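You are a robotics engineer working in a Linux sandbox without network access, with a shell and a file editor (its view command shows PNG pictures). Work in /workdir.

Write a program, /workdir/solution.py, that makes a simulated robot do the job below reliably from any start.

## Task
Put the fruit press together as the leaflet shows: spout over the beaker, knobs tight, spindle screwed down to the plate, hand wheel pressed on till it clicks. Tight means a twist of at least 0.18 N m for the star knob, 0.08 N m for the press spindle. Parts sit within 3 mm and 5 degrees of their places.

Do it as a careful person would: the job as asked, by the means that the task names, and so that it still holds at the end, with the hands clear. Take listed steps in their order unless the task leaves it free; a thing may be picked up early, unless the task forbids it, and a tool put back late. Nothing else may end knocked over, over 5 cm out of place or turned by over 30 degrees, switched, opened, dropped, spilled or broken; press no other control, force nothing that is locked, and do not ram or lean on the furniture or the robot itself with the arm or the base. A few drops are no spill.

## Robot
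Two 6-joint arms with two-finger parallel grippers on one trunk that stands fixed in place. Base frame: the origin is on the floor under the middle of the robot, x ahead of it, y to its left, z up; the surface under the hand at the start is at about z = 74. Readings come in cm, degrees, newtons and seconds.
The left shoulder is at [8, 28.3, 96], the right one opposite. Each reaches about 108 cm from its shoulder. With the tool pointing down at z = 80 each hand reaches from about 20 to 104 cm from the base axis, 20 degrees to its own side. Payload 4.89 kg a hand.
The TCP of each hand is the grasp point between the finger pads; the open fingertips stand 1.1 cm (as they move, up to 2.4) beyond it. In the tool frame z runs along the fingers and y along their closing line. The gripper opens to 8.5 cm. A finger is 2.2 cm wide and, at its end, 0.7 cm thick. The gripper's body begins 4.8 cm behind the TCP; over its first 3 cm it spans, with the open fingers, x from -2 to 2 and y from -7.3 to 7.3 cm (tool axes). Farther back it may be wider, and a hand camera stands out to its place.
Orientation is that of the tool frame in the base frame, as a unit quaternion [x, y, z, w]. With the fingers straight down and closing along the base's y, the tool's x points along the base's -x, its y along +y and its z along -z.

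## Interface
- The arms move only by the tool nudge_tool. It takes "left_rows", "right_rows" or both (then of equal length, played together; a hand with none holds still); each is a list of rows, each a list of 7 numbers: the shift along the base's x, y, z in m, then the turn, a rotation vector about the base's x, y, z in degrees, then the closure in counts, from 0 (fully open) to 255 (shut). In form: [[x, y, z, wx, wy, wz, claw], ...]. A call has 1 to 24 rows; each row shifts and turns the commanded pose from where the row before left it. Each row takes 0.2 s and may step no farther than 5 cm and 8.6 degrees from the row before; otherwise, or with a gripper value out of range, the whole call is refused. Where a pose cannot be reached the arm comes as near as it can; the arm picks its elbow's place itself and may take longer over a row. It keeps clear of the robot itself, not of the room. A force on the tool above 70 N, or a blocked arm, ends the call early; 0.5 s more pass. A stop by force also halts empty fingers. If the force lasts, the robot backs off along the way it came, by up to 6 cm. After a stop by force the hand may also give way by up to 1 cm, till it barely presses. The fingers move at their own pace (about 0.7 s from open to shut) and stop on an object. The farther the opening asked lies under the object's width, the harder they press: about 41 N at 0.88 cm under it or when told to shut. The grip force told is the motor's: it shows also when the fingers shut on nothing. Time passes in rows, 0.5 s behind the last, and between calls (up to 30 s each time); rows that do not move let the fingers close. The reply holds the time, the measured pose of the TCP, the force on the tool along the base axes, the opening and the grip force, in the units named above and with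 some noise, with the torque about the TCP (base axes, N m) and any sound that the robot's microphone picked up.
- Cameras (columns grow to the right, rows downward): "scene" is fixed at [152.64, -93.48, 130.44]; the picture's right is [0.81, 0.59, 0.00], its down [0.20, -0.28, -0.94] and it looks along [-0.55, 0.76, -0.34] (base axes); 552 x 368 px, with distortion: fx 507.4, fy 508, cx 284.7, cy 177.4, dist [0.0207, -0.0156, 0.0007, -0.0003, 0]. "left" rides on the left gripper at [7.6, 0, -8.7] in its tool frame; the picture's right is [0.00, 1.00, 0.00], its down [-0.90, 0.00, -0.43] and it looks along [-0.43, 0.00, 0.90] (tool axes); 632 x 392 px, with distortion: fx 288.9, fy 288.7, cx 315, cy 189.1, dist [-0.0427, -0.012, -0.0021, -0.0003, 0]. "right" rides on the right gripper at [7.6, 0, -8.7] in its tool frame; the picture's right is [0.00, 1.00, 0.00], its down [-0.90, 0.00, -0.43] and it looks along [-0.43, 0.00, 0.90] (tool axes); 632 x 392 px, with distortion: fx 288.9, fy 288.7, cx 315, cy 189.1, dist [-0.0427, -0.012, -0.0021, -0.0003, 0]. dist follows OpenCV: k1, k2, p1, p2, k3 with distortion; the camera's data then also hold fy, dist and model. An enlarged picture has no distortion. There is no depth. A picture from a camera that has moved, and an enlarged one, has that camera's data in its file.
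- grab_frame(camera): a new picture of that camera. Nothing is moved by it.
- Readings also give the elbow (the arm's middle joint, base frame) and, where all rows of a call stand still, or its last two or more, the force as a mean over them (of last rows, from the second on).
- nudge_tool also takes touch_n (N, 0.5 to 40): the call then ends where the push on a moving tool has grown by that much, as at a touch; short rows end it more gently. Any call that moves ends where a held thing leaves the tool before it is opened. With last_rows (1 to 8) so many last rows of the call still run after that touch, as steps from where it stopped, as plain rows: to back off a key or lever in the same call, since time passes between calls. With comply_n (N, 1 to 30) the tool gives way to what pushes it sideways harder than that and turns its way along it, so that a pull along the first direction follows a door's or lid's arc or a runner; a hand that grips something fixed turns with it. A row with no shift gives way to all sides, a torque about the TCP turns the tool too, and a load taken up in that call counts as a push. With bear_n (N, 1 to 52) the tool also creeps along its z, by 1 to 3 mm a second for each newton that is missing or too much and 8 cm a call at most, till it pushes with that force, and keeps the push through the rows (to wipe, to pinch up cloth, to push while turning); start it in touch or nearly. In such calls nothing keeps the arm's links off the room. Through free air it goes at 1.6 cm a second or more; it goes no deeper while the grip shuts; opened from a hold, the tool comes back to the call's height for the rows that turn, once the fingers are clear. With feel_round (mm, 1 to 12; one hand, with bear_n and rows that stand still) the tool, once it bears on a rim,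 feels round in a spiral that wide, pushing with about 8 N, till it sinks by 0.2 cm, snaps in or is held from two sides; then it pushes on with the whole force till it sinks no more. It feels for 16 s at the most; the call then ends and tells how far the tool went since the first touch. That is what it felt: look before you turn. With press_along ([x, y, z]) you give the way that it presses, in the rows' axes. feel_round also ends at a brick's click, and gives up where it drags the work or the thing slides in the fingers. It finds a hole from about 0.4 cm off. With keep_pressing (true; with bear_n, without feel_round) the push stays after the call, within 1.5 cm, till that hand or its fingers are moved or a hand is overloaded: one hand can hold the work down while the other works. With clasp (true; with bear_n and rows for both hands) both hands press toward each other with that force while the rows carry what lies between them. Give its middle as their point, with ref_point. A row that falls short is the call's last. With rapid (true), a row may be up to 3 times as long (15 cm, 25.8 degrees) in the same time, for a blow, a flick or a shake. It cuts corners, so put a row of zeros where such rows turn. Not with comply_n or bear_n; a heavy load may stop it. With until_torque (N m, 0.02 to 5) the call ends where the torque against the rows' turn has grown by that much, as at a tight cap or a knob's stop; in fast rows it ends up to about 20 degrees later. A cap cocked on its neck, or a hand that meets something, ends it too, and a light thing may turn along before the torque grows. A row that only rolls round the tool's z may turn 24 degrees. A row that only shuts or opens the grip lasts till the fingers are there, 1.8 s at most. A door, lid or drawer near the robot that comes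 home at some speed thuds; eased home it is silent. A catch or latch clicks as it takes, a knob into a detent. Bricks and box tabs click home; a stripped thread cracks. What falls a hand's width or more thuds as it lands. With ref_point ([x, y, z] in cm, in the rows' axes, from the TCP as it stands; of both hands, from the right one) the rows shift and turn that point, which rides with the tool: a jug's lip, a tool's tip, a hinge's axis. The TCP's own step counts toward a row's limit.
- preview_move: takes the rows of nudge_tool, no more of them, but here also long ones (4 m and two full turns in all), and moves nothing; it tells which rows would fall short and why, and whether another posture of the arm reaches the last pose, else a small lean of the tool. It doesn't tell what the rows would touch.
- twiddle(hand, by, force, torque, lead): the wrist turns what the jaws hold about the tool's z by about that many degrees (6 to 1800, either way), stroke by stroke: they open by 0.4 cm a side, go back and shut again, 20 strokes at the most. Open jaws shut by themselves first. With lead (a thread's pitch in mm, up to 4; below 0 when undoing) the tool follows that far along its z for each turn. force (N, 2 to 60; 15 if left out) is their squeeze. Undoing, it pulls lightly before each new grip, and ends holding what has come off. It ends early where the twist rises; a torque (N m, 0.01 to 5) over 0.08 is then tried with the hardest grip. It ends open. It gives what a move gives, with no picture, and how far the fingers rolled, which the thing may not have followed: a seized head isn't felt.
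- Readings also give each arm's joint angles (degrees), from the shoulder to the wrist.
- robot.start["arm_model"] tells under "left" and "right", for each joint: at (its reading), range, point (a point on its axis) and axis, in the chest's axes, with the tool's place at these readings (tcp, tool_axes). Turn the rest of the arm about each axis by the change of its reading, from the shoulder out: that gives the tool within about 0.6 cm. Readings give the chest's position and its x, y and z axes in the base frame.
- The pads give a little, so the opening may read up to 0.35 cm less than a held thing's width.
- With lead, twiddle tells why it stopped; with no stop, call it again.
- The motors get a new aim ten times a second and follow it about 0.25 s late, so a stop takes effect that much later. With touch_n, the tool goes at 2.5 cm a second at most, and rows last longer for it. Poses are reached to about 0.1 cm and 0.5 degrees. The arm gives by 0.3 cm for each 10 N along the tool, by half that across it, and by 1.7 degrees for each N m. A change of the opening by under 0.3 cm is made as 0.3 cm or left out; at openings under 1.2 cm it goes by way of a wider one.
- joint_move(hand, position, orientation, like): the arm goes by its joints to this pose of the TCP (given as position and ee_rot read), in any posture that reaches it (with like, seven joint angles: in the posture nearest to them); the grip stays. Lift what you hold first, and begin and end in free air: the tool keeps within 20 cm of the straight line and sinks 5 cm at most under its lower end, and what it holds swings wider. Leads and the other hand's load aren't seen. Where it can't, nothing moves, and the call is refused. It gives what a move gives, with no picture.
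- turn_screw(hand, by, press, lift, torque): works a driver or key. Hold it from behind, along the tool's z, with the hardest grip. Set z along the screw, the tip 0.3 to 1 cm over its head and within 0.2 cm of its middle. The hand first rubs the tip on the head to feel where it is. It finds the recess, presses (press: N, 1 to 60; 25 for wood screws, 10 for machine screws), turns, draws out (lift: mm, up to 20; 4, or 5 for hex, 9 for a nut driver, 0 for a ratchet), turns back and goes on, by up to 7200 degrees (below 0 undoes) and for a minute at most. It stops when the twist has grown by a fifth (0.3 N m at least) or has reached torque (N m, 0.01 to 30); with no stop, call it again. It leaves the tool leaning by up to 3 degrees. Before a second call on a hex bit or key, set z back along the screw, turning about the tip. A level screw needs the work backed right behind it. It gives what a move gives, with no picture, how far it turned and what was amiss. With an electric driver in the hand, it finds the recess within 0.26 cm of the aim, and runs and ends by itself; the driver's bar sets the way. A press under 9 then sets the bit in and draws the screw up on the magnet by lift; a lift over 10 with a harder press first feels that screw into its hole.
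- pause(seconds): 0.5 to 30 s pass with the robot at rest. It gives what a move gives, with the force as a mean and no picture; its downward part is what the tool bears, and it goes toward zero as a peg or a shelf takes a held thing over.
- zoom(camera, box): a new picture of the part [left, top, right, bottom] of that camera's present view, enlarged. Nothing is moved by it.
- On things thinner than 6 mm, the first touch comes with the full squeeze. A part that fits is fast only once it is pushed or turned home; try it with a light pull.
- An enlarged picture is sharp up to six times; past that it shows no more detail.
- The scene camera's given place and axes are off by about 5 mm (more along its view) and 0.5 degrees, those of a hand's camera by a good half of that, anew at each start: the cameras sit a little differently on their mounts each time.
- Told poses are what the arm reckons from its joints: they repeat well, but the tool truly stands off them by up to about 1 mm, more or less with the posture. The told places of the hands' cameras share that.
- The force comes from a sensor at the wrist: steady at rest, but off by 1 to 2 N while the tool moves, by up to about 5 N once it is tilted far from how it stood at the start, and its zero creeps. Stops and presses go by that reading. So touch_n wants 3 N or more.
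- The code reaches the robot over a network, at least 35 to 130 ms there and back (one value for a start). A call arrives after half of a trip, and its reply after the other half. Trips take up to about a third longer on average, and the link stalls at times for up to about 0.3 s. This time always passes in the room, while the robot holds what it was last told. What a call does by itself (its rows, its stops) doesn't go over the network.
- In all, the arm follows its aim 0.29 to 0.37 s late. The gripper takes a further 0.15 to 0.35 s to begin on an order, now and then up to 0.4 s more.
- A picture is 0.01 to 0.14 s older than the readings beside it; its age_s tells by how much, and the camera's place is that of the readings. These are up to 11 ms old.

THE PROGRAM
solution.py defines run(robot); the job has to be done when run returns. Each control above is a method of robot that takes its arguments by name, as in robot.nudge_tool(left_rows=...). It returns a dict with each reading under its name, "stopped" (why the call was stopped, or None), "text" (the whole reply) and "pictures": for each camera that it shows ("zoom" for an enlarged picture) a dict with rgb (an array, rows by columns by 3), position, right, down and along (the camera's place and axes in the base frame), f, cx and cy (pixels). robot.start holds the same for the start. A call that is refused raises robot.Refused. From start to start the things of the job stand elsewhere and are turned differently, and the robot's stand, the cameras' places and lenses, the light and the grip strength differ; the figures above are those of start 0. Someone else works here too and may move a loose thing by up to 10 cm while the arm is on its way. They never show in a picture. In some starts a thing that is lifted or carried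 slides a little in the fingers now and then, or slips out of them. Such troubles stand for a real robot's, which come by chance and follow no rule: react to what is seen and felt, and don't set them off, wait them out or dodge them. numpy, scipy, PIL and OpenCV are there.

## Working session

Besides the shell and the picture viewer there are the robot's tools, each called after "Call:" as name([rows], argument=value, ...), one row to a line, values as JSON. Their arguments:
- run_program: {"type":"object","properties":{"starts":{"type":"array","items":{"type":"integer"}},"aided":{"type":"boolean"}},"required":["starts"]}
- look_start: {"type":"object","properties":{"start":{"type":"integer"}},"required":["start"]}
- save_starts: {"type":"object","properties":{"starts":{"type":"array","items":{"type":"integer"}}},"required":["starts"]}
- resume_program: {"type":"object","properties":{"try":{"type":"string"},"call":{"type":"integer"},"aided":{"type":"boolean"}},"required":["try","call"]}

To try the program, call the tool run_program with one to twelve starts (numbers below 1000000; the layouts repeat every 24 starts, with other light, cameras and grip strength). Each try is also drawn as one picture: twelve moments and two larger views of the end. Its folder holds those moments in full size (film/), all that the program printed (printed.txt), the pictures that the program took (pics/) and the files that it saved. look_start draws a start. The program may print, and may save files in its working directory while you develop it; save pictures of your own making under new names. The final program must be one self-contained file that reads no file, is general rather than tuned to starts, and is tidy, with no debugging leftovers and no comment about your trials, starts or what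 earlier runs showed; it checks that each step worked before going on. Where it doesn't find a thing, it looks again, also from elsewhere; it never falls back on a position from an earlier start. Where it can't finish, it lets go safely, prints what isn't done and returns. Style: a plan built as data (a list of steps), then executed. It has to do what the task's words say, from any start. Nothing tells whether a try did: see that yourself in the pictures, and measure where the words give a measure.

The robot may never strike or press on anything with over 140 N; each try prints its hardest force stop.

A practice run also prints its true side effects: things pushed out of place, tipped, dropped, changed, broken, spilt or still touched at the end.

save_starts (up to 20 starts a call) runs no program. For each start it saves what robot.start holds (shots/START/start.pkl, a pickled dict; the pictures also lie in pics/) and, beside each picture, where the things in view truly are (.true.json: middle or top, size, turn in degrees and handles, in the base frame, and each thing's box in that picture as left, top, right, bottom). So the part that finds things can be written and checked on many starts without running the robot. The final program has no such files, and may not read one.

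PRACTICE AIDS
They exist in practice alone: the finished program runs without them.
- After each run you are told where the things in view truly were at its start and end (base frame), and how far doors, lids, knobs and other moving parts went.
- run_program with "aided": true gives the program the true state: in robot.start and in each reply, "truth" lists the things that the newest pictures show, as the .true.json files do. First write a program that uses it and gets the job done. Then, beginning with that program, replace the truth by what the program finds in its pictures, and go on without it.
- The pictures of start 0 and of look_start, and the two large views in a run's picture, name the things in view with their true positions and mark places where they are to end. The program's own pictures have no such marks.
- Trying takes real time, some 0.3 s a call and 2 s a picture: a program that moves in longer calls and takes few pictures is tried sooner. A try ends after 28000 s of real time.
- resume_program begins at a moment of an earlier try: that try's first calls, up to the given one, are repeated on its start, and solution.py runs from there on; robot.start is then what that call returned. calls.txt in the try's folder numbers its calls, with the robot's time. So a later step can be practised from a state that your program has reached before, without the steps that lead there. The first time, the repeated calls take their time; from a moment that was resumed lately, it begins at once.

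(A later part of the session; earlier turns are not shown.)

```bash
cd /workdir && sed -n 526,724p runs/035_start58/log.txt | cut -c1-200 | grep -v "^\[[0-9]* [0-9]*s\]   fit foot" | tail -150; ls runs/035_start58/o0[45]*
```

```text
[424 771s] dab 0.11 [-0.   -0.03  0.11]
[425 773s]   . l 2 {'touch_n': 12} [ 83.82 -11.22  94.14] g 3.48 47 F [-2.2  2.2 -1. ] M [-0.23 -0.31  0.15] q 63.5 151.7
[426 774s]   . l 3  [ 83.79 -11.54  93.83] g 3.48 47 F [-1.5  2.3 -0.7] M [-0.21 -0.2   0.07] q 63.0 151.7
[427 776s]   . l 7 {'touch_n': 4} [ 83.79 -11.65  92.91] g 3.48 47 F [-1.8  1.3 -0.6] M [-0.23 -0.15  0.01] q 63.0 151.8 stopped in row 7 (left hand): the force on the tool changed by as much as was a
[427 776s] dab 0.05 [-0.03 -0.06  0.05]
[428 777s]   . l 2 {'touch_n': 12} [ 83.85 -11.61  94.24] g 3.48 47 F [-1.8  2.5 -0.7] M [-0.25 -0.24  0.09] q 62.7 151.7
[429 779s]   . l 3  [ 83.82 -11.42  93.81] g 3.48 46 F [-1.5  2.4 -0.6] M [-0.21 -0.2   0.09] q 63.1 151.3
[430 781s]   . l 7 {'touch_n': 4} [ 83.8  -11.43  92.96] g 3.48 46 F [-1.1  1.9  0.6] M [-0.19 -0.2   0.09] q 63.5 151.9 stopped in row 7 (left hand): the force on the tool changed by as much as was a
[430 781s] dab 0.10 [-0.02 -0.    0.1 ]
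[431 782s]   . l 2 {'touch_n': 12} [ 83.8  -11.45  94.13] g 3.48 47 F [-1.4  2.2 -0.6] M [-0.2  -0.19  0.06] q 63.2 151.9
[432 783s]   . l 3  [ 83.71 -11.51  93.82] g 3.48 47 F [-0.7  1.8 -0.5] M [-0.15 -0.14  0.04] q 63.2 151.7
[433 786s]   . l 7 {'touch_n': 4} [ 83.7  -11.51  92.95] g 3.48 47 F [-1.8  2.1  0.8] M [-0.18 -0.24  0.12] q 63.6 151.9 stopped in row 7 (left hand): the force on the tool changed by as much as was a
[433 786s] dab 0.09 [ 0.01 -0.    0.09]
[434 787s]   . l 2 {'touch_n': 12} [ 83.66 -11.53  94.12] g 3.48 46 F [-1.5  2.4 -1. ] M [-0.24 -0.22  0.05] q 63.4 151.9
[435 788s]   . l 3  [ 83.74 -11.61  93.83] g 3.48 46 F [-1.7  2.4 -0.3] M [-0.18 -0.22  0.1 ] q 63.0 151.8
[436 790s]   . l 7 {'touch_n': 4} [ 83.63 -11.66  93.04] g 3.48 46 F [-1.1  2.   0.2] M [-0.2  -0.2   0.06] q 63.7 152.0 stopped in row 7 (left hand): the force on the tool changed by as much as was a
[436 790s] dab 0.18 [-0.06  0.01  0.18]
[437 791s]   . l 2 {'touch_n': 12} [ 83.66 -11.74  94.16] g 3.48 46 F [-1.1  2.6 -0.8] M [-0.25 -0.2   0.  ] q 63.1 151.9
[438 793s]   . l 3  [ 83.81 -11.74  93.77] g 3.48 47 F [-1.8  2.1 -0.7] M [-0.2  -0.26  0.11] q 62.9 151.8
[439 795s]   . l 7 {'touch_n': 4} [ 83.85 -11.69  93.07] g 3.48 47 F [-1.4  2.1  0. ] M [-0.25 -0.27  0.11] q 62.9 152.1 stopped in row 7 (left hand): the force on the tool changed by as much as was a
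[439 795s] dab 0.21 [0.03 0.06 0.21]
[440 796s]   . l 2 {'touch_n': 12} [ 83.82 -11.71  94.13] g 3.48 47 F [-1.7  2.1 -1.3] M [-0.24 -0.29  0.11] q 62.6 152.0
[441 797s]   . l 3  [ 83.95 -11.72  93.75] g 3.48 47 F [-1.5  1.7 -0.5] M [-0.13 -0.21  0.09] q 62.5 151.8
[442 799s]   . l 7 {'touch_n': 4} [ 84.02 -11.59  93.05] g 3.48 47 F [-1.3  2.1  0. ] M [-0.25 -0.26  0.1 ] q 62.7 151.7 stopped in row 7 (left hand): the force on the tool changed by as much as was a
[442 799s] dab 0.19 [0.06 0.08 0.19]
[443 801s]   . l 2 {'touch_n': 12} [ 84.  -11.6  94.2] g 3.48 47 F [-1.6  2.1 -0.6] M [-0.17 -0.23  0.07] q 62.5 151.7
[444 802s]   . l 3  [ 83.95 -11.53  93.72] g 3.48 47 F [-1.6  2.2 -0.7] M [-0.19 -0.24  0.09] q 62.8 151.7
[445 804s]   . l 7 {'touch_n': 4} [ 83.92 -11.54  93.05] g 3.48 47 F [-1.3  2.2  0.4] M [-0.22 -0.22  0.1 ] q 63.2 151.9 stopped in row 7 (left hand): the force on the tool changed by as much as was a
[445 804s] dab 0.19 [-0.04 -0.03  0.19]
[446 805s]   . l 2 {'touch_n': 12} [ 83.9  -11.53  94.12] g 3.48 47 F [-1.9  2.2 -1.3] M [-0.26 -0.3   0.1 ] q 63.0 151.9
[447 807s]   . l 3  [ 83.89 -11.23  93.78] g 3.48 47 F [-1.6  1.9 -0.9] M [-0.2  -0.23  0.11] q 63.3 151.7
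[448 809s]   . l 7 {'touch_n': 4} [ 83.74 -11.3   92.98] g 3.48 47 F [-1.2  1.9  0.3] M [-0.17 -0.19  0.08] q 64.0 152.1 stopped in row 7 (left hand): the force on the tool changed by as much as was a
[448 809s] dab 0.12 [-0.08 -0.03  0.12]
[449 810s]   . l 2 {'touch_n': 12} [ 83.73 -11.3   94.09] g 3.48 47 F [-1.3  2.1 -1. ] M [-0.21 -0.21  0.07] q 63.7 152.1
[450 812s]   . l 3  [ 83.75 -11.31  93.83] g 3.48 47 F [-1.7  2.3 -1. ] M [-0.23 -0.25  0.1 ] q 63.4 151.4
[451 814s]   . l 7 {'touch_n': 4} [ 83.64 -11.28  92.94] g 3.48 47 F [-1.   2.3  0.3] M [-0.25 -0.23  0.04] q 64.0 151.9 stopped in row 7 (left hand): the force on the tool changed by as much as was a
[451 814s] dab 0.08 [-0.02  0.03  0.08]
[452 815s]   . l 2 {'touch_n': 12} [ 83.62 -11.27  94.1 ] g 3.48 47 F [-1.5  2.3 -1.1] M [-0.24 -0.26  0.06] q 63.8 151.9
[453 816s]   . l 3  [ 83.61 -11.44  93.81] g 3.48 46 F [-1.4  2.5 -0.5] M [-0.2  -0.21  0.04] q 63.8 151.7
[454 818s]   . l 7 {'touch_n': 4} [ 83.51 -11.49  93.01] g 3.48 47 F [-0.9  2.2  0. ] M [-0.21 -0.21  0.08] q 64.1 151.6 stopped in row 7 (left hand): the force on the tool changed by as much as was a
[454 818s] dab 0.15 [-0.04 -0.06  0.15]
[455 820s]   . l 2 {'touch_n': 12} [ 83.5  -11.51  94.11] g 3.48 47 F [-1.5  2.3 -1. ] M [-0.23 -0.23  0.08] q 63.8 151.6
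[456 821s]   . l 3  [ 83.5  -11.52  93.83] g 3.48 47 F [-1.7  2.4 -0.8] M [-0.22 -0.25  0.1 ] q 63.8 151.8
[457 823s]   . l 7 {'touch_n': 4} [ 83.51 -11.58  93.02] g 3.48 46 F [-1.5  2.2  0.6] M [-0.17 -0.23  0.09] q 63.9 152.4 stopped in row 7 (left hand): the force on the tool changed by as much as was a
[457 823s] dab 0.16 [0.01 0.01 0.16]
[458 824s]   . l 2 {'touch_n': 12} [ 83.5  -11.6   94.18] g 3.48 47 F [-1.4  2.4 -1. ] M [-0.24 -0.24  0.06] q 63.7 152.4
[459 826s]   . l 3  [ 83.57 -11.74  93.75] g 3.48 47 F [-1.6  1.8 -1. ] M [-0.18 -0.25  0.14] q 63.3 152.0
[460 828s]   . l 7 {'touch_n': 4} [ 83.52 -11.78  93.06] g 3.48 47 F [-1.   2.   0.4] M [-0.21 -0.22  0.09] q 63.6 151.7 stopped in row 7 (left hand): the force on the tool changed by as much as was a
[460 828s] dab 0.20 [-0.03 -0.03  0.2 ]
[461 829s]   . l 2 {'touch_n': 12} [ 83.53 -11.73  94.12] g 3.48 47 F [-1.4  1.7 -0.8] M [-0.16 -0.22  0.08] q 63.4 151.7
[462 830s]   . l 3  [ 83.67 -11.88  93.8 ] g 3.48 47 F [-1.6  2.  -0.4] M [-0.14 -0.2   0.1 ] q 62.8 152.0
[463 832s]   . l 7 {'touch_n': 4} [ 83.68 -11.86  93.08] g 3.48 47 F [-1.2  2.1  0.8] M [-0.18 -0.21  0.07] q 63.3 152.3 stopped in row 7 (left hand): the force on the tool changed by as much as was a
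[463 832s] dab 0.22 [0.02 0.   0.22]
[464 833s]   . l 2 {'touch_n': 12} [ 83.69 -11.85  94.11] g 3.48 47 F [-2.2  2.  -1.5] M [-0.26 -0.33  0.11] q 63.1 152.3
[465 835s]   . l 3  [ 83.76 -11.93  93.83] g 3.48 47 F [-1.3  2.6 -0.6] M [-0.24 -0.21  0.05] q 62.5 152.0
[466 837s]   . l 7 {'touch_n': 4} [ 83.84 -11.88  93.11] g 3.48 47 F [-1.7  2.3 -0.3] M [-0.29 -0.3   0.12] q 62.7 152.0 stopped in row 7 (left hand): the force on the tool changed by as much as was a
[466 837s] dab 0.25 [0.02 0.03 0.25]
[467 838s]   . l 2 {'touch_n': 12} [ 83.83 -11.9   94.15] g 3.48 46 F [-1.7  2.  -0.8] M [-0.18 -0.25  0.12] q 62.4 152.0
[468 839s]   . l 3  [ 84.02 -11.87  93.77] g 3.48 46 F [-1.5  2.1 -0.8] M [-0.2  -0.23  0.08] q 62.1 152.0
[469 841s]   . l 7 {'touch_n': 4} [ 83.95 -11.85  93.1 ] g 3.48 46 F [-1.3  2.1  0.6] M [-0.21 -0.24  0.08] q 62.6 151.7 stopped in row 6 (left hand): the force on the tool changed by as much as was a
[469 841s] dab 0.24 [-0.03  0.01  0.24]
[470 842s]   . l 2 {'touch_n': 12} [ 83.93 -11.84  94.18] g 3.48 46 F [-1.8  2.4 -0.9] M [-0.23 -0.27  0.11] q 62.3 151.7
[471 844s]   . l 3  [ 84.12 -11.75  93.73] g 3.48 47 F [-1.4  1.9 -0.6] M [-0.14 -0.19  0.1 ] q 62.0 151.9
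[472 846s]   . l 7 {'touch_n': 4} [ 84.11 -11.75  93.11] g 3.48 46 F [-1.4  1.6  0.2] M [-0.18 -0.26  0.13] q 62.2 151.9 stopped in row 7 (left hand): the force on the tool changed by as much as was a
[472 846s] dab 0.25 [ 0.01 -0.    0.25]
[473 847s]   . l 2 {'touch_n': 12} [ 84.11 -11.76  94.12] g 3.48 47 F [-1.2  2.4 -1.2] M [-0.28 -0.23  0.03] q 62.0 151.9
[474 848s]   . l 3  [ 84.13 -11.62  93.78] g 3.48 46 F [-1.2  2.5 -1. ] M [-0.24 -0.2   0.05] q 62.3 152.3
[475 850s]   . l 7 {'touch_n': 4} [ 84.14 -11.62  93.08] g 3.48 47 F [-1.7  1.8  0.7] M [-0.17 -0.23  0.12] q 62.4 151.5 stopped in row 7 (left hand): the force on the tool changed by as much as was a
[475 850s] dab 0.22 [-0.   -0.03  0.22]
[476 852s]   . l 2 {'touch_n': 12} [ 84.13 -11.61  94.14] g 3.48 47 F [-1.5  1.9 -0.8] M [-0.17 -0.23  0.09] q 62.2 151.5
[477 853s]   . l 3  [ 84.11 -11.41  93.76] g 3.48 47 F [-1.9  2.3 -0.6] M [-0.19 -0.25  0.13] q 62.3 151.4
[478 855s]   . l 7 {'touch_n': 4} [ 84.08 -11.38  93.02] g 3.48 47 F [-1.7  2.1  0.3] M [-0.24 -0.26  0.11] q 62.8 151.7 stopped in row 7 (left hand): the force on the tool changed by as much as was a
[478 855s] dab 0.16 [-0.02  0.05  0.16]
[479 856s]   . l 2 {'touch_n': 12} [ 84.11 -11.37  94.15] g 3.48 46 F [-2.   1.3 -1.6] M [-0.2  -0.33  0.17] q 62.6 151.7
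[480 858s]   . l 3  [ 83.98 -11.37  93.76] g 3.48 47 F [-1.2  2.  -0.8] M [-0.17 -0.21  0.06] q 63.0 151.7
[481 860s]   . l 7 {'touch_n': 4} [ 83.98 -11.3   93.02] g 3.48 47 F [-1.6  2.1  0.6] M [-0.2  -0.25  0.12] q 63.2 152.0 stopped in row 7 (left hand): the force on the tool changed by as much as was a
[481 860s] dab 0.16 [-0.    0.01  0.16]
[482 861s]   . l 2 {'touch_n': 12} [ 83.96 -11.33  94.12] g 3.48 46 F [-1.4  2.1 -1.1] M [-0.24 -0.25  0.06] q 63.0 152.0
[482 861s] lower 
[483 862s]   . l 1  [ 83.96 -11.33  94.14] g 3.48 47 F [-1.4  2.1 -0.9] M [-0.22 -0.23  0.06] q 63.0 152.0
[485 862s]   fit knob 2 sc 0.57 moved [0.02 0.01 0.  ] [ 0.1  -0.1  -0.11] 
[485 862s]   fit knob 2 sc 0.62 moved [ 0.1  -0.11  0.17] [-6.82 -4.9  -0.13] 
[485 862s]   fit knob 2 sc 0.63 moved [ 0.12 -0.17 -0.09] [-7.53 -5.15 -0.16] 
[485 862s]   fit knob 2 sc 0.60 moved [ 0.07 -0.08  0.04] [-1.75 -1.76 -0.32] 
[485 862s]   fit knob 2 sc 0.60 moved [0.01 0.01 0.01] [ 1.14 -0.02 -0.41] 
[485 862s] hold knob t8.9  foot 
[486 865s]   . l 3 {'touch_n': 6} [ 83.99 -11.71  94.18] g 3.48 47 F [-1.8  1.8 -0.9] M [-0.2  -0.26  0.12] q 57.2 149.0
[487 866s]   . l 1  [ 84.   -11.71  94.18] g 3.48 47 F [-1.5  1.8 -0.9] M [-0.2  -0.21  0.09] q 57.2 149.0
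[489 866s]   fit knob 2 sc 0.66 moved [ 0.06 -0.08  0.03] [ 0.01 -0.07 -0.08] 
[489 866s]   fit knob 2 sc 0.65 moved [ 0.07 -0.08  0.03] [ 0.   -0.41 -0.37] 
[489 866s]   fit knob 2 sc 0.65 moved [-0.01  0.04 -0.11] [-0.09 -0.42 -0.36] 
[489 866s]   fit knob 2 sc 0.66 moved [ 0.05 -0.05 -0.11] [-2.89 -2.26 -0.4 ] 
[489 866s]   fit knob 2 sc 0.66 moved [-0.05  0.11  0.17] [ 2.41  1.44 -0.63] 
[489 866s] hold knob t0.1  foot 
[490 869s]   . l 3  [ 83.91 -11.33  93.82] g 3.48 46 F [-1.2  1.4 -0.9] M [-0.17 -0.21  0.08] q 58.2 148.8
[491 870s]   . l 7 {'touch_n': 4} [ 83.88 -11.29  93.27] g 3.48 47 F [-0.7  1.3  0. ] M [-0.23 -0.23  0.08] q 58.5 148.8 stopped in row 6 (left hand): the force on the tool changed by as much as was a
[491 870s] dab 0.39 [-0.04 -0.02  0.39]
[492 872s]   . l 1 {'touch_n': 12} [ 83.9  -11.3   94.18] g 3.48 46 F [-1.3  1.6 -1.7] M [-0.26 -0.25  0.07] q 58.1 148.8
[493 873s]   . l 3  [ 83.95 -11.57  93.76] g 3.48 47 F [-0.9  1.4 -1.4] M [-0.2  -0.19  0.07] q 57.6 149.1
[494 875s]   . l 7 {'touch_n': 4} [ 83.93 -11.7   93.26] g 3.48 47 F [-0.9  1.6  0.2] M [-0.19 -0.2   0.07] q 57.8 149.1 stopped in row 6 (left hand): the force on the tool changed by as much as was a
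[494 875s] dab 0.38 [ 0.01 -0.03  0.38]
[495 876s]   . l 1 {'touch_n': 12} [ 83.92 -11.69  94.16] g 3.48 47 F [-1.3  1.2 -1.2] M [-0.18 -0.23  0.1 ] q 57.4 149.1
[496 877s]   . l 3  [ 83.94 -11.54  93.8 ] g 3.48 46 F [-1.   1.5 -1.1] M [-0.18 -0.2   0.07] q 57.8 149.0
[497 879s]   . l 7 {'touch_n': 4} [ 83.91 -11.46  93.24] g 3.48 47 F [-0.7  1.3  0.5] M [-0.14 -0.19  0.1 ] q 58.3 149.1 stopped in row 6 (left hand): the force on the tool changed by as much as was a
[497 879s] dab 0.36 [-0.01  0.05  0.36]
[498 880s]   . l 1 {'touch_n': 12} [ 83.91 -11.44  94.15] g 3.48 46 F [-1.2  1.3 -0.6] M [-0.12 -0.2   0.08] q 58.0 149.1
[499 882s]   . l 3  [ 83.76 -11.66  93.78] g 3.48 47 F [-1.2  1.4 -0.5] M [-0.13 -0.19  0.1 ] q 58.2 149.3
[500 884s]   . l 7 {'touch_n': 4} [ 83.78 -11.53  93.28] g 3.48 46 F [-1.8  1.3  1. ] M [-0.1  -0.25  0.16] q 58.3 148.9 stopped in row 6 (left hand): the force on the tool changed by as much as was a
[500 884s] dab 0.40 [-0.    0.06  0.4 ]
[501 885s]   . l 1 {'touch_n': 12} [ 83.78 -11.54  94.12] g 3.48 47 F [-1.3  1.4 -0.7] M [-0.15 -0.19  0.09] q 58.0 148.9
[502 886s]   . l 3  [ 83.79 -11.76  93.83] g 3.48 47 F [-0.9  1.8 -0.5] M [-0.16 -0.15  0.03] q 58.1 149.2
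[503 888s]   . l 7 {'touch_n': 4} [ 83.79 -11.73  93.28] g 3.48 47 F [-1.5  1.1 -0.2] M [-0.19 -0.26  0.1 ] q 58.3 149.4 stopped in row 6 (left hand): the force on the tool changed by as much as was a
[503 888s] dab 0.40 [0.01 0.02 0.4 ]
[504 889s]   . l 1 {'touch_n': 12} [ 83.75 -11.78  94.09] g 3.48 47 F [-1.6  1.7 -1.4] M [-0.23 -0.27  0.09] q 57.7 149.2
[505 890s]   . l 3  [ 83.96 -11.83  93.83] g 3.48 46 F [-1.2  1.6 -0.6] M [-0.17 -0.22  0.08] q 57.2 149.2
[506 892s]   . l 7 {'touch_n': 4} [ 83.86 -11.9   93.04] g 3.52 46 F [-0.9  1.1  0.6] M [-0.04 -0.23  0.09] q 57.7 149.2 stopped in row 6 (left hand): the force on the tool changed by as much as was a
[506 892s] dab 0.16 [-0.06 -0.07  0.16]
[506 892s] leave  
[506 892s] let_go
[507 894s]   . l 1  [ 83.86 -11.89  93.04] g 4.96 0 F [-1.2  1.2 -0.1] M [-0.09 -0.17  0.1 ] q 57.7 149.2
[508 895s]   . l 4  [82.27 -8.82 96.71] g 5.0 0 F [-1.4  0.9 -0.8] M [-0.11 -0.22  0.12] q 64.3 147.6
[509 896s]   . l 1  [82.28 -8.86 96.74] g 5.0 0 F [-1.2  0.5 -0.8] M [-0.07 -0.22  0.12] q 64.2 147.6
[511 896s]   fit knob 2 sc 0.51 moved [-0.08 -0.21  0.01] [ 0.02 -0.07  0.46] 
[511 896s]   fit knob 2 sc 0.55 moved [ 0.03 -0.09 -0.03] [ 5.6  -3.8   0.41] 
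[511 896s] look_round  second knob    
[513 900s]   . l 6  [ 78.05  -1.59 107.74] g 8.52 0 F [-0.8  0.8 -1. ] M [-0.12 -0.17  0.06] q 72.2 141.7
[516 903s]   . l 11  [ 74.58 -14.43 109.76] g 8.52 0 F [-1.   0.3  0.2] M [-0.02 -0.11  0.  ] q 36.7 103.6
[517 903s]   fit knob 2 sc 0.74 moved [ 0.11 -0.34  0.02] [ 0.04  0.04 -7.72] 
[517 903s]   fit knob 2 sc 0.85 moved [-0.01 -0.37  0.06] [ -1.19   4.11 -11.85] 
[517 903s] inspect second knob 
[517 903s] look_round  second knob    
[519 910s]   . l 24  [ 82.66  24.24 112.16] g 8.52 0 F [-0.5  1.2 -0.5] M [-0.15 -0.09  0.07] q 53.9 -103.4
[520 912s]   . l 4  [ 82.62  29.12 114.07] g 8.52 0 F [-0.6  0.9 -0.8] M [-0.14 -0.11  0.08] q 56.7 -130.0
[522 914s]   . r 9  [ 85.87 -15.27 104.24] g 8.52 0 F [-0.5  0.1  0.1] M [-0.06 -0.11  0.  ] q 14.0 -113.9
[525 918s]   . r 11  [ 73.65  -7.76 100.  ] g 8.52 0 F [0.8 1.5 0.5] M [-0.11  0.13 -0.15] q 86.6 -66.8
[526 918s]   settle knob sc 0.87 [ 84.39 -12.95  90.15] y29.9 t1.2 
[526 918s] PRINT fit the second knob: the second knob is not seen to sit right
[527 924s] ===== fit the second knob real 1562 cpu 113
[527 924s] fetch second knob 
[527 924s] pick second knob cost 1.3 side -1 pitch 0 w 3.5 gc 0.0 
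[529 928s]   . r 14  [ 84.54 -13.    98.07] g 4.92 0 F [-0.2  0.4  0. ] M [-0.06 -0.05  0.03] q 35.6 -2.3
[530 928s]   fit knob 1 sc 0.70 moved [-0.01 -0.01 -0.01] [-0.01  0.01 -0.36] 
[531 931s]   . r 6 {'touch_n': 4} [ 84.49 -12.9   92.99] g 4.92 0 F [-0.2 -0.5  0.6] M [ 0.06 -0.07  0.03] q 42.3 -2.3
[532 933s]   . r 1  [ 84.53 -13.08  93.03] g 3.4 47 F [ 0.3 -4.1  1.1] M [-0.12 -0.09  0.05] q 42.3 -2.3
[533 935s]   . r 4 {'touch_n': 12} [ 84.48 -13.06  93.02] g 3.4 47 F [ 0.  -1.4  0.4] M [0.   0.1  0.04] q 42.0 -2.3 stopped in row 2 (right hand): the force on the tool changed by as much as was aske
[533 935s] let_go
[534 936s]   . r 1  [ 84.4  -12.92  93.09] g 4.88 0 F [-0.1  0.   0.1] M [-0.01 -0.05  0.02] q 42.1 -2.2
[535 938s]   . r 4  [ 84.58 -12.92  98.09] g 4.88 0 F [ 0.2 -0.6  0.2] M [ 0.08 -0.02  0.02] q 34.8 -2.2
[535 938s] PRINT fit the second knob: the second knob is caught
[536 939s] ===== fit the second knob real 1584 cpu 114
runs/035_start58/o0403_knob.jpg
runs/035_start58/o0408_knob.jpg
runs/035_start58/o0417_knob.jpg
runs/035_start58/o0422_knob.jpg
runs/035_start58/o0485_knob.jpg
runs/035_start58/o0489_knob.jpg
runs/035_start58/o0511_knob.jpg
runs/035_start58/o0517_knob.jpg
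runs/035_start58/o0526_settle_knob.jpg
runs/035_start58/o0530_knob.jpg
runs/035_start58/o0568_settle_knob.jpg
runs/035_start58/o0583_settle_knob.jpg
runs/035_start58/o0589_settle_knob.jpg
runs/035_start58/o0592_knob.jpg
```

```bash
cd /workdir && cat src/60_bench.py
```

```text
# ---------------------------------------------------------------- keeping track of the table

LOOKOUT = shift(*place_of(CAMERA)) @ turn(Y, -15)
BOARDS = {"wide board": 35, "narrow board": 50}  # How far outward of each the arms have room low down.
PARTS = ("pan", "basket", "plate", "beam", "wheel", "spindle", "first knob", "second knob", "beaker")
ON_THE_TABLE = (0.5, 0.5, 0.03, 0.02, 0.02, 3)
NEAR_BY = (0.4, 0.4, 0.05, 0.5, 0.5, 3)
CAMERA_DOUBT = (0.2,) * 6

# Rounds of looks over the table, as the left camera's x, y, lean and roll; the right camera mirrors them.
SURVEYS = [[(68, 2, 8, 90), (68, 44, -8, -90)], [(45, 8, 8, 90), (75, 35, 0, -90)]]


def gazing(point, distance, bearing, slant, roll):
    """The tool pose whose camera looks at a point from a distance."""
    return shift(*point) @ turn(Z, bearing) @ turn(Y, slant) @ turn(Z, roll) @ shift(0, 0, distance) @ DOWN @ inv(LOOKOUT)


def overhead(side, x, y, lean, roll):
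    return mirrored(shift(x, y, TABLE + 58) @ turn(X, lean) @ turn(Z, roll) @ DOWN @ shift(*-place_of(CAMERA)), side)


def on_table(pose):
    return shift(*place_of(pose)[:2], TABLE) @ turn(Z, yaw_of(pose))


class Bench:
    """The hands, and what their cameras have shown: the places of things, and the parts' poses on the foot."""

    def __init__(self, robot):
        self.hands = {1: Hand(robot, "left", 1), -1: Hand(robot, "right", -1)}
        self.places, self.fitted = {}, {}
        self.calibrated = self.foot_lost = False

    def shape_of(self, name, but=()):
        shape = KINDS[name].shape
        if name != "foot":
            return shape
        return Shape(shape.solids, shape.walls, [(KINDS[part].shape, pose) for part, pose in self.fitted.items() if part not in but])

    def things(self, but=()):
        return [(self.shape_of(name, but), pose) for name, pose in self.places.items() if name not in but]

    def obstacles(self, but=()):
        """The things, the table, and whatever may stand low on either side of the work."""
        lanes = {side: 54 for side in self.hands}
        for board in self.places.keys() & BOARDS:
            y = self.places[board][1, 3]
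            lanes[np.sign(y)] = abs(y) + BOARDS[board]
        furniture = [Box((-99, 199), (side * lane, side * 199), (0, TABLE + 30)) for side, lane in lanes.items()]
        return [(Shape([Box((-99, 199), (-199, 199), (0, TABLE)), *furniture]), np.eye(4)), *self.things(but)]

    def ground(self, point, radius):
        """The lowest and the highest ground, table or board, within a radius of a point."""
        boards = [(SHAPES[board], self.places[board]) for board in self.places.keys() & BOARDS]
        probes = np.concatenate([ring(r, TABLE + BOARD / 2, 16, point) for r in (radius / 2, radius)])
        on_board = clearance(probes, boards) < 0
        return TABLE + BOARD * on_board.all(), TABLE + BOARD * on_board.any()

    def travel(self, hand, goal):
        hand.travel(goal, [*self.obstacles(), self.hands[-hand.side].solid()])

    def go_to_best(self, hand, poses, costs):
        """Goes to the cheapest pose that has a free way to it and tells which that is."""
        for index in np.argsort(costs)[:8]:
            if np.isfinite(costs[index]):
                try:
                    self.travel(hand, poses[index])
                    return index
                except NoWay:
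                    continue
        raise NoWay(f"the {hand.name} hand cannot get where it is needed")

    def view_costs(self, hand, poses, name, point):
        """How awkward it is to look at a thing from each pose, and the joint angles there."""
        joints = joints_for(poses, hand.side)
        costs, reached = np.full(len(poses), np.inf), np.isfinite(joints[:, 0])
        if reached.any():
            obstacles = [*self.obstacles(), self.hands[-hand.side].solid()]
            share = room(joints[reached], hand.side, hand_balls(WIDE_OPEN), obstacles, extra=2.5)
            costs[reached] = np.where(share > 0.3, 30 * (1 - share), np.inf)
        eyes = carried(poses, place_of(CAMERA)[None])[:, 0]
        for aside in ring(2.5, 0, 4):
            costs += 20 * Shape(members=self.things([name])).blocks(np.tile(point + aside, (len(eyes), 1)), eyes)
        return costs, np.nan_to_num(joints)

    def park(self, hand):
        """Brings a hand to its own side, where it is out of the way and sees the press."""
        if not hand.parked and "foot" in self.places:
            foot = place_of(self.places["foot"])
            poses = np.array([gazing(foot + 12 * Z, distance, hand.side * bearing, 56, roll)
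                              for distance in (54, 60) for bearing in range(90, 140, 10) for roll in (150, 180, 210)])
            costs, _ = self.view_costs(hand, poses, "foot", foot + 5 * Z)
            hand.asked = WIDE_OPEN
            self.go_to_best(hand, poses, costs + np.arange(len(poses)) / 10)
            hand.parked = True

    def look_round(self, hand, name, point, radius, distance, count):
        """Enlarged views of a ball round the point, from directions and with rolls that differ."""
        self.park(self.hands[-hand.side])
        hand.asked = WIDE_OPEN
        angles = itertools.product(range(0, 360, 30), (12, 25, 38), range(0, 360, 45))
        poses = np.array([gazing(point, distance, *each) for each in angles])
        costs, joints = self.view_costs(hand, poses, name, point)
        ways = unit(carried(poses, place_of(CAMERA)[None])[:, 0] - point)
        views = []
        for _ in range(count):
            index = self.go_to_best(hand, poses, costs + np.abs(joints - hand.joints).max(1) / 8)
            views.append(hand.picture(point, radius))
            costs += 60 * np.exp(-(norm(ways - ways[index], axis=1) / 0.55) ** 2)
            costs += 20 * (count - 2) * np.exp(-((joints[:, 5] - joints[index, 5]) / 80) ** 2)
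        return views

    def survey(self, stations):
        """Views of the whole table from above, each with the hand that took it."""
        views = []
        for hand in sorted(self.hands.values(), key=lambda hand: hand.side * hand.pose[1, 3]):
            hand.asked = WIDE_OPEN
            if "leaflet" not in self.places and hand.pose[2, 3] < TABLE + 44:
                hand.straight(shift(0, 0, TABLE + 44 - hand.pose[2, 3]) @ hand.pose, ROW_SHIFT)
            if hand.side * hand.pose[1, 3] < 30:
                self.travel(hand, overhead(hand.side, *stations[-1]))
        for hand, station in itertools.product(self.hands.values(), stations):
            with suppress(NoWay):
                self.travel(hand, overhead(hand.side, *station))
            views += [(hand, hand.picture(np.array([x, 23 * hand.side, TABLE]), 24)) for x in (47, 90)]
        return views

    def locate(self, name, views):
        """Finds one of the large things in views from afar."""
        kind, screens = KINDS[name], self.things([name, *PARTS])
        spots = Chart(views, (70, 0), 52, screens).spots(name, 3)
        sighting = Sighting(views, self.shape_of(name), place_of(spots[0][0]), screens)
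        fits = [sighting.standing(kind, spot) for spot, _ in spots]
        spots = [(pose, np.sqrt(by_edges * by_colour)) for (pose, by_edges), (_, by_colour) in zip(fits, spots)]
        pose, score = max(spots, key=likeliness)
        if score > 0.25:
            self.places[name] = on_table(pose)

    def calibrate_cameras(self):
        for hand in self.hands.values():
            foot = self.places["foot"]
            views = self.look_round(hand, "foot", apply(foot, np.array([0, -2, 4])), 14, 34, 5)
            mount, pose, score = calibrate(views, self.shape_of("foot"), foot)
            if score < 0.4:
                del self.places["foot"]
                raise Trouble("the foot is not where it was seen")
            hand.mount, self.places["foot"] = mount, pose
        self.calibrated = True

    def taken(self, kind, point):
        """Whether a place is that of a loose part already found, or of a fitted one of this kind."""
        twins = [(kind.shape, self.places["foot"] @ pose) for part, pose in self.fitted.items() if KINDS[part] is kind]
        return any(norm((middle_of(shape, pose) - point)[:2]) < 2 or shape.distance(apply(inv(pose), point + 1.5 * Z[None]))[0] < 0.3
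                   for shape, pose in self.things(["leaflet", "foot", *BOARDS]) + twins)

    def likely_spots(self, chart, kind, floors=(0,)):
        """Where a part may rest on the table or, above that, on the press; the likeliest first."""
        spots = [spot for marks in MARKS if marks.endswith(kind.name) for floor in floors for spot in chart.spots(marks, 6, floor)]
        return [pose for pose, score in sorted(spots, key=likeliness, reverse=True)
                if score > 0.1 and not self.taken(kind, place_of(pose)) and (pose[2, 3] == TABLE or self.near_press(place_of(pose)))]

    def near_press(self, point):
        return norm((point - place_of(self.places["foot"]))[:2]) < 13

    def inspect(self, name, point):
        """Looks closely for a part near a point and tells whether it is there."""
        kind = KINDS[name]
        hand = self.hands[1 if point[1] > 0 else -1]
        try:
            views = self.look_round(hand, name, np.r_[point[:2], max(point[2] - 4, TABLE + 2)], max(8.0, kind.shape.extent + 1), 28, 2)
        except NoWay:
            return False
        spots = self.likely_spots(Chart(views, point, 14), kind, range(17 if self.near_press(point) else 1))
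        for spot in [spot for spot in spots if norm((place_of(spot) - point)[:2]) < 9][:3]:
            spot[2, 3] = max(spot[2, 3], self.ground(place_of(spot), kind.shape.extent + 1)[0])
            pose, score = Sighting(views, kind.shape, place_of(spot), self.things(BOARDS)).resting(kind, spot)
            buried = clearance(apply(pose, kind.shape.corners), [(self.shape_of("foot"), self.places["foot"])]).min() < -0.8
            if score > 0.5 and not buried:
                self.places[name] = pose
                return True
        return False

    def still_there(self, name, views, within):
        """Whether the views show a thing where it was last seen."""
        known = self.places[name]
        pose, score = fit(views, self.shape_of(name), known, NEAR_BY, 0.5, self.things([name]))
        way, rotation = difference(known, pose)
        return score > 0.4 and norm(way) < within and norm(rotation) < 12 * within

    def take_stock(self, needed):
        """Looks over the table for all that is missing or has moved, till the needed things are found."""
        for stations in SURVEYS:
            taken_by = self.survey(stations)
            views = [view for _, view in taken_by]
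            for name in ("foot", *BOARDS, *PARTS):
                if name in self.places and (name == "foot" and self.foot_lost or not self.still_there(name, views, 0.5)):
                    del self.places[name]
            for name in [name for name in ("leaflet", "foot") if name not in self.places]:
                self.locate(name, views)
            self.foot_lost = "foot" not in self.places
            if self.foot_lost:
                continue
            if not self.calibrated:
                self.calibrate_cameras()
                for hand, view in taken_by:
                    view.pose = view.told @ hand.mount
            for name in ["leaflet", *(name for name in BOARDS if name not in self.places)]:
                self.locate(name, views)
            chart = Chart(views, (70, 0), 52, self.things(["foot", *BOARDS, *PARTS]))
            for name in PARTS:
                if name not in self.places and name not in self.fitted:
                    points = [place_of(spot) for spot in self.likely_spots(chart, KINDS[name])[:3]]
                    if self.fitted:
                        points += [apply(self.places["foot"], np.array([x, 0, 12])) for x in (0, POST_X, -POST_X)]
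                    any(self.inspect(name, point) for point in points)
            if all(name in self.places for name in needed):
                return
        raise Missing(f"found no {', '.join(name for name in ('foot', *needed) if name not in self.places)}")

    def register(self, views, name, guess):
        """Sees anew where the foot stands, and sets each view of a part at the press right by the foot and the beam."""
        parts = [(SHAPES[part] if part == "beam" else Shape(KINDS[part].shape.solids), pose)
                 for part, pose in self.fitted.items() if part != name]
        press = Shape(SHAPES["foot"].solids, SHAPES["foot"].walls, parts)
        screens = [(KINDS[name].shape, guess), *self.things(["foot", name])]
        foot, _ = fit(views, press, self.places["foot"], ON_THE_TABLE, 0.7, screens)
        poses, scores = zip(*(fit([view], press, foot, CAMERA_DOUBT, 0.5, screens) for view in views))
        if np.mean(scores) < 0.42:
            self.foot_lost = True
            self.locate("foot", [hand.picture() for hand in self.hands.values()])
            raise Trouble("the foot is not where it was seen")
        self.places["foot"] = on_table(np.mean(poses, axis=0))
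        for view, pose in zip(views, poses):
            view.pose = self.places["foot"] @ inv(pose) @ view.pose
        return Sighting(views, KINDS[name].shape, place_of(guess), self.things([name]))

    def watch(self, hand, name, guess):
        """What both cameras show of a part at the press, from where they are."""
        points = np.r_[apply(guess, KINDS[name].shape.corners), apply(self.places["foot"], SHAPES["foot"].corners)]
        hand.rest(1)
        views = [hand.picture(points, 1.5), self.hands[-hand.side].picture(points, 1.5)]
        views[1].screens.append(hand.solid())
        return self.register(views, name, guess)

    def free_spots(self, name):
        """Points on flat ground round the foot where a part has room to be put down, the roomiest first."""
        radius = norm(KINDS[name].shape.corners[:, :2], axis=1).max()
        foot, spots = place_of(self.places["foot"]), []
        for x, y in itertools.product(foot[0] + np.arange(-24, 25, 2), foot[1] + np.arange(-34, 35, 2)):
            low, high = self.ground((x, y), min(radius, 4.5) + 1.5)
            over = np.concatenate([ring(r, TABLE + 1.5, 24, (x, y)) for r in np.arange(0, radius + 2.5, 0.7)])
            if low == high and clearance(over, self.things([name])).min() > 0.3:
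                free = clearance(over[:1], self.things([name, *BOARDS]))[0]
                spots.append((min(free - radius, 6), np.array([x, y, low])))
        return [point for _, point in sorted(spots, key=lambda spot: -spot[0])]
```

```bash
cd /workdir && sed -n 526,580p runs/035_start58/log.txt | cut -c1-200; sed -n 685,712p runs/035_start58/log.txt | cut -c1-200; ls runs/035_start58 | grep -v "^v0\|^o0\|^state"; cat tmp/st.py; cat tmp/ovs.py
```

```text
[404 729s] ===== fit the second knob real 1233 cpu 97
[404 729s] fetch second knob 
[404 729s] pick second knob cost 23.5 side 1 pitch 45 w 3.5 gc 3.0 
[406 739s]   . l 24  [103.96  21.36  95.09] g 4.88 0 F [-1.4  0.9  0.2] M [-0.09 -0.15 -0.11] q 38.0 -151.3
[407 741s]   . l 7  [105.13  23.29  80.26] g 4.88 0 F [-2.   1.2  0.8] M [-0.12 -0.16 -0.12] q 39.0 -168.4
[408 741s]   fit knob 1 sc 0.86 moved [ 0.02  0.04 -0.01] [ 0.   -0.01 -0.33] 
[409 744s]   . l 5 {'touch_n': 4} [108.62  23.94  76.74] g 4.88 0 F [-1.5  0.7  0.3] M [-0.06 -0.16 -0.07] q 18.1 -169.0
[410 747s]   . l 1  [108.62  23.93  76.76] g 3.48 46 F [-1.4  0.8  1.1] M [-0.07 -0.09 -0.08] q 18.1 -169.0
[411 749s]   . l 4 {'touch_n': 12} [108.63  23.94  80.73] g 3.48 47 F [-1.8  0.8 -0.4] M [-0.06 -0.23 -0.11] q 20.9 -169.0
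[411 749s] carry 
[413 755s]   . l 24  [ 60.13  30.09 120.36] g 3.48 46 F [-0.4 -0.5 -1.2] M [ 0.08 -0.07  0.01] q 79.0 -23.8
[414 760s]   . l 22  [ 83.63 -11.78  96.03] g 3.48 47 F [-1.1  1.8 -1. ] M [-0.21 -0.18  0.05] q 59.1 148.9
[415 761s]   . l 1  [ 83.64 -11.76  96.04] g 3.48 46 F [-1.3  1.7 -1. ] M [-0.2  -0.2   0.08] q 59.1 148.8
[417 761s]   fit foot 2 sc 0.60 moved [0.01 0.27 0.  ] [ 0.   -0.   -0.04] 
[417 761s]   fit foot 1 sc 0.74 moved [ 0.13 -0.21  0.05] [0.01 0.07 0.01] 
[417 761s]   fit foot 1 sc 0.68 moved [-0.   -0.01  0.01] [ 0.01 -0.02  0.  ] 
[417 761s]   fit knob 2 sc 0.51 moved [-0.07  0.14  0.14] [-0.17  0.12  0.21] 
[417 761s]   fit knob 2 sc 0.63 moved [-0.07  0.07  0.16] [-2.6  -1.68  3.73] 
[417 761s]   fit knob 2 sc 0.53 moved [-0.07  0.19 -0.24] [-2.98 -1.63  4.07] 
[417 761s]   fit knob 2 sc 0.64 moved [ 0.17 -0.3   0.05] [-3.64 -3.52  0.12] 
[417 761s]   fit knob 2 sc 0.64 moved [ 0.15 -0.28 -0.09] [-6.54 -4.9   0.13] 
[417 761s] hold knob t7.0  foot 
[418 764s]   . l 2  [ 83.75 -11.58  95.92] g 3.48 46 F [-1.8  2.6 -0.5] M [-0.22 -0.22  0.09] q 62.5 151.8
[419 766s]   . l 2 {'touch_n': 6} [ 83.84 -11.52  94.06] g 3.48 47 F [-1.4  1.9 -0.6] M [-0.19 -0.19  0.1 ] q 62.8 151.7
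[419 766s] lower 
[420 766s]   . l 1  [ 83.83 -11.52  94.04] g 3.48 47 F [-1.3  1.8 -0.5] M [-0.16 -0.18  0.09] q 62.8 151.7
[422 766s]   fit foot 2 sc 0.62 moved [-0.08  0.1  -0.  ] [ 0.   -0.    0.12] 
[422 766s]   fit foot 1 sc 0.69 moved [ 0.14 -0.28  0.08] [0.01 0.13 0.05] 
[422 766s]   fit foot 1 sc 0.71 moved [ 0.    0.03 -0.02] [ 0.03 -0.03  0.  ] 
[422 766s]   fit knob 2 sc 0.60 moved [-0.03 -0.01 -0.07] [ 0.05 -0.02 -0.03] 
[422 766s]   fit knob 2 sc 0.63 moved [ 0.05 -0.15  0.11] [-7.51 -4.31  0.1 ] 
[422 766s]   fit knob 2 sc 0.63 moved [ 0.05 -0.15  0.11] [-7.51 -4.31  0.1 ] 
[422 766s]   fit knob 2 sc 0.62 moved [ 0.01 -0.07  0.23] [-1.5  -0.84  0.05] 
[422 766s]   fit knob 2 sc 0.56 moved [ 0.05 -0.2  -0.05] [-5.32 -2.63  4.2 ] 
[422 766s] hold knob t0.3  foot 
[423 769s]   . l 3  [ 83.82 -11.22  93.76] g 3.48 47 F [-1.7  1.8 -0.7] M [-0.17 -0.23  0.11] q 63.7 151.5
[424 771s]   . l 7 {'touch_n': 4} [ 83.82 -11.22  92.97] g 3.48 46 F [-1.2  1.6  0.5] M [-0.18 -0.18  0.07] q 63.8 151.7 stopped in row 7 (left hand): the force on the tool changed by as much as was a
[424 771s] dab 0.11 [-0.   -0.03  0.11]
[425 773s]   . l 2 {'touch_n': 12} [ 83.82 -11.22  94.14] g 3.48 47 F [-2.2  2.2 -1. ] M [-0.23 -0.31  0.15] q 63.5 151.7
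[426 774s]   . l 3  [ 83.79 -11.54  93.83] g 3.48 47 F [-1.5  2.3 -0.7] M [-0.21 -0.2   0.07] q 63.0 151.7
[427 776s]   . l 7 {'touch_n': 4} [ 83.79 -11.65  92.91] g 3.48 47 F [-1.8  1.3 -0.6] M [-0.23 -0.15  0.01] q 63.0 151.8 stopped in row 7 (left hand): the force on the tool changed by as much as was a
[427 776s] dab 0.05 [-0.03 -0.06  0.05]
[428 777s]   . l 2 {'touch_n': 12} [ 83.85 -11.61  94.24] g 3.48 47 F [-1.8  2.5 -0.7] M [-0.25 -0.24  0.09] q 62.7 151.7
[429 779s]   . l 3  [ 83.82 -11.42  93.81] g 3.48 46 F [-1.5  2.4 -0.6] M [-0.21 -0.2   0.09] q 63.1 151.3
[430 781s]   . l 7 {'touch_n': 4} [ 83.8  -11.43  92.96] g 3.48 46 F [-1.1  1.9  0.6] M [-0.19 -0.2   0.09] q 63.5 151.9 stopped in row 7 (left hand): the force on the tool changed by as much as was a
[430 781s] dab 0.10 [-0.02 -0.    0.1 ]
[431 782s]   . l 2 {'touch_n': 12} [ 83.8  -11.45  94.13] g 3.48 47 F [-1.4  2.2 -0.6] M [-0.2  -0.19  0.06] q 63.2 151.9
[432 783s]   . l 3  [ 83.71 -11.51  93.82] g 3.48 47 F [-0.7  1.8 -0.5] M [-0.15 -0.14  0.04] q 63.2 151.7
[433 786s]   . l 7 {'touch_n': 4} [ 83.7  -11.51  92.95] g 3.48 47 F [-1.8  2.1  0.8] M [-0.18 -0.24  0.12] q 63.6 151.9 stopped in row 7 (left hand): the force on the tool changed by as much as was a
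[433 786s] dab 0.09 [ 0.01 -0.    0.09]
[434 787s]   . l 2 {'touch_n': 12} [ 83.66 -11.53  94.12] g 3.48 46 F [-1.5  2.4 -1. ] M [-0.24 -0.22  0.05] q 63.4 151.9
[435 788s]   . l 3  [ 83.74 -11.61  93.83] g 3.48 46 F [-1.7  2.4 -0.3] M [-0.18 -0.22  0.1 ] q 63.0 151.8
[436 790s]   . l 7 {'touch_n': 4} [ 83.63 -11.66  93.04] g 3.48 46 F [-1.1  2.   0.2] M [-0.2  -0.2   0.06] q 63.7 152.0 stopped in row 7 (left hand): the force on the tool changed by as much as was a
[436 790s] dab 0.18 [-0.06  0.01  0.18]
[437 791s]   . l 2 {'touch_n': 12} [ 83.66 -11.74  94.16] g 3.48 46 F [-1.1  2.6 -0.8] M [-0.25 -0.2   0.  ] q 63.1 151.9
[506 892s] dab 0.16 [-0.06 -0.07  0.16]
[506 892s] leave  
[506 892s] let_go
[507 894s]   . l 1  [ 83.86 -11.89  93.04] g 4.96 0 F [-1.2  1.2 -0.1] M [-0.09 -0.17  0.1 ] q 57.7 149.2
[508 895s]   . l 4  [82.27 -8.82 96.71] g 5.0 0 F [-1.4  0.9 -0.8] M [-0.11 -0.22  0.12] q 64.3 147.6
[509 896s]   . l 1  [82.28 -8.86 96.74] g 5.0 0 F [-1.2  0.5 -0.8] M [-0.07 -0.22  0.12] q 64.2 147.6
[511 896s]   fit foot 2 sc 0.52 moved [-0.09  0.07  0.01] [-0.   -0.    0.13] 
[511 896s]   fit foot 1 sc 0.67 moved [ 0.17 -0.28 -0.01] [0.   0.16 0.  ] 
[511 896s]   fit foot 1 sc 0.66 moved [-0.01 -0.    0.01] [-0.01 -0.01 -0.  ] 
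[511 896s]   fit knob 2 sc 0.51 moved [-0.08 -0.21  0.01] [ 0.02 -0.07  0.46] 
[511 896s]   fit knob 2 sc 0.55 moved [ 0.03 -0.09 -0.03] [ 5.6  -3.8   0.41] 
[511 896s] look_round  second knob    
[513 900s]   . l 6  [ 78.05  -1.59 107.74] g 8.52 0 F [-0.8  0.8 -1. ] M [-0.12 -0.17  0.06] q 72.2 141.7
[516 903s]   . l 11  [ 74.58 -14.43 109.76] g 8.52 0 F [-1.   0.3  0.2] M [-0.02 -0.11  0.  ] q 36.7 103.6
[517 903s]   fit foot 2 sc 0.63 moved [ 0.1  -0.21 -0.02] [ 0.   -0.   -0.04] 
[517 903s]   fit foot 1 sc 0.69 moved [ 0.  -0.  -0.2] [0.04 0.04 0.  ] 
[517 903s]   fit foot 1 sc 0.69 moved [ 0.12  0.07 -0.18] [ 0.01 -0.04 -0.04] 
[517 903s]   fit knob 2 sc 0.74 moved [ 0.11 -0.34  0.02] [ 0.04  0.04 -7.72] 
[517 903s]   fit knob 2 sc 0.85 moved [-0.01 -0.37  0.06] [ -1.19   4.11 -11.85] 
[517 903s] inspect second knob 
[517 903s] look_round  second knob    
[519 910s]   . l 24  [ 82.66  24.24 112.16] g 8.52 0 F [-0.5  1.2 -0.5] M [-0.15 -0.09  0.07] q 53.9 -103.4
[520 912s]   . l 4  [ 82.62  29.12 114.07] g 8.52 0 F [-0.6  0.9 -0.8] M [-0.14 -0.11  0.08] q 56.7 -130.0
[522 914s]   . r 9  [ 85.87 -15.27 104.24] g 8.52 0 F [-0.5  0.1  0.1] M [-0.06 -0.11  0.  ] q 14.0 -113.9
[525 918s]   . r 11  [ 73.65  -7.76 100.  ] g 8.52 0 F [0.8 1.5 0.5] M [-0.11  0.13 -0.15] q 86.6 -66.8
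[526 918s]   settle knob sc 0.87 [ 84.39 -12.95  90.15] y29.9 t1.2 
[526 918s] PRINT fit the second knob: the second knob is not seen to sit right
[527 924s] ===== fit the second knob real 1562 cpu 113
calls.txt
film
film.png
log.txt
pics
printed.txt
solution.py
from dev import *
class FakeRobot:
    pass
def state(run,call,kind='v'):
    f=max(f for f in glob.glob(f'/workdir/runs/{run}/{kind}*.pkl') if int(f[-8:-4])<=int(call))
    S=pickle.load(open(f,'rb'));F=Fitter.__new__(Fitter);F.hands={}
    for s,h in S['hands'].items():
        H=Hand.__new__(Hand);vars(H).update(h);F.hands[s]=H
    F.places,F.fitted,F.held,F.calibrated,F.fast=S['places'],S['fitted'],S['held'],S['calibrated'],S.get('fast',set())
    F.grip=S['grip'] and Grip(**S['grip']);F.hand=F.hands.get(S['side']);F.shunned=[];F.truth=S.get('truth')
    if 'pic' in S:
        H=[h for h in F.hands.values() if h.name==S['cam']][0];F.cam=H
        F.view=View(dict(S['pic'],rgb=cv2.imdecode(S['pic']['rgb'],1)),H.mount,[(gripper(H.gap),H.pose)])
    return F
import sys,glob,cv2,numpy as np
# ovs.py run:call[,call] ...
ims=[]
for a in sys.argv[1:]:
    r,cs=a.split(':')
    for c in cs.split(','):
        f=[f for f in sorted(glob.glob(f'/workdir/runs/{r}/o{int(c):04d}_*.jpg'),key=lambda f:'foot' in f)][0]
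        im=cv2.imread(f);o=np.zeros((392,1264,3),np.uint8);o[:,:im.shape[1]]=im[:,:1264];cv2.putText(o,f'{r}:{c}',(3,14),0,.5,(0,255,255));ims.append(o)
cols=1 if len(ims)<3 else 2
ims+=[0*ims[0]]*(-len(ims)%cols)
cv2.imwrite('/workdir/tmp/m.png',np.vstack([np.hstack(ims[i:i+cols]) for i in range(0,len(ims),cols)]))
```

```bash
cd /workdir && python3 tmp/ovs.py 035_start58:417,422,485,489,511,517
```

```text
(no output)
```

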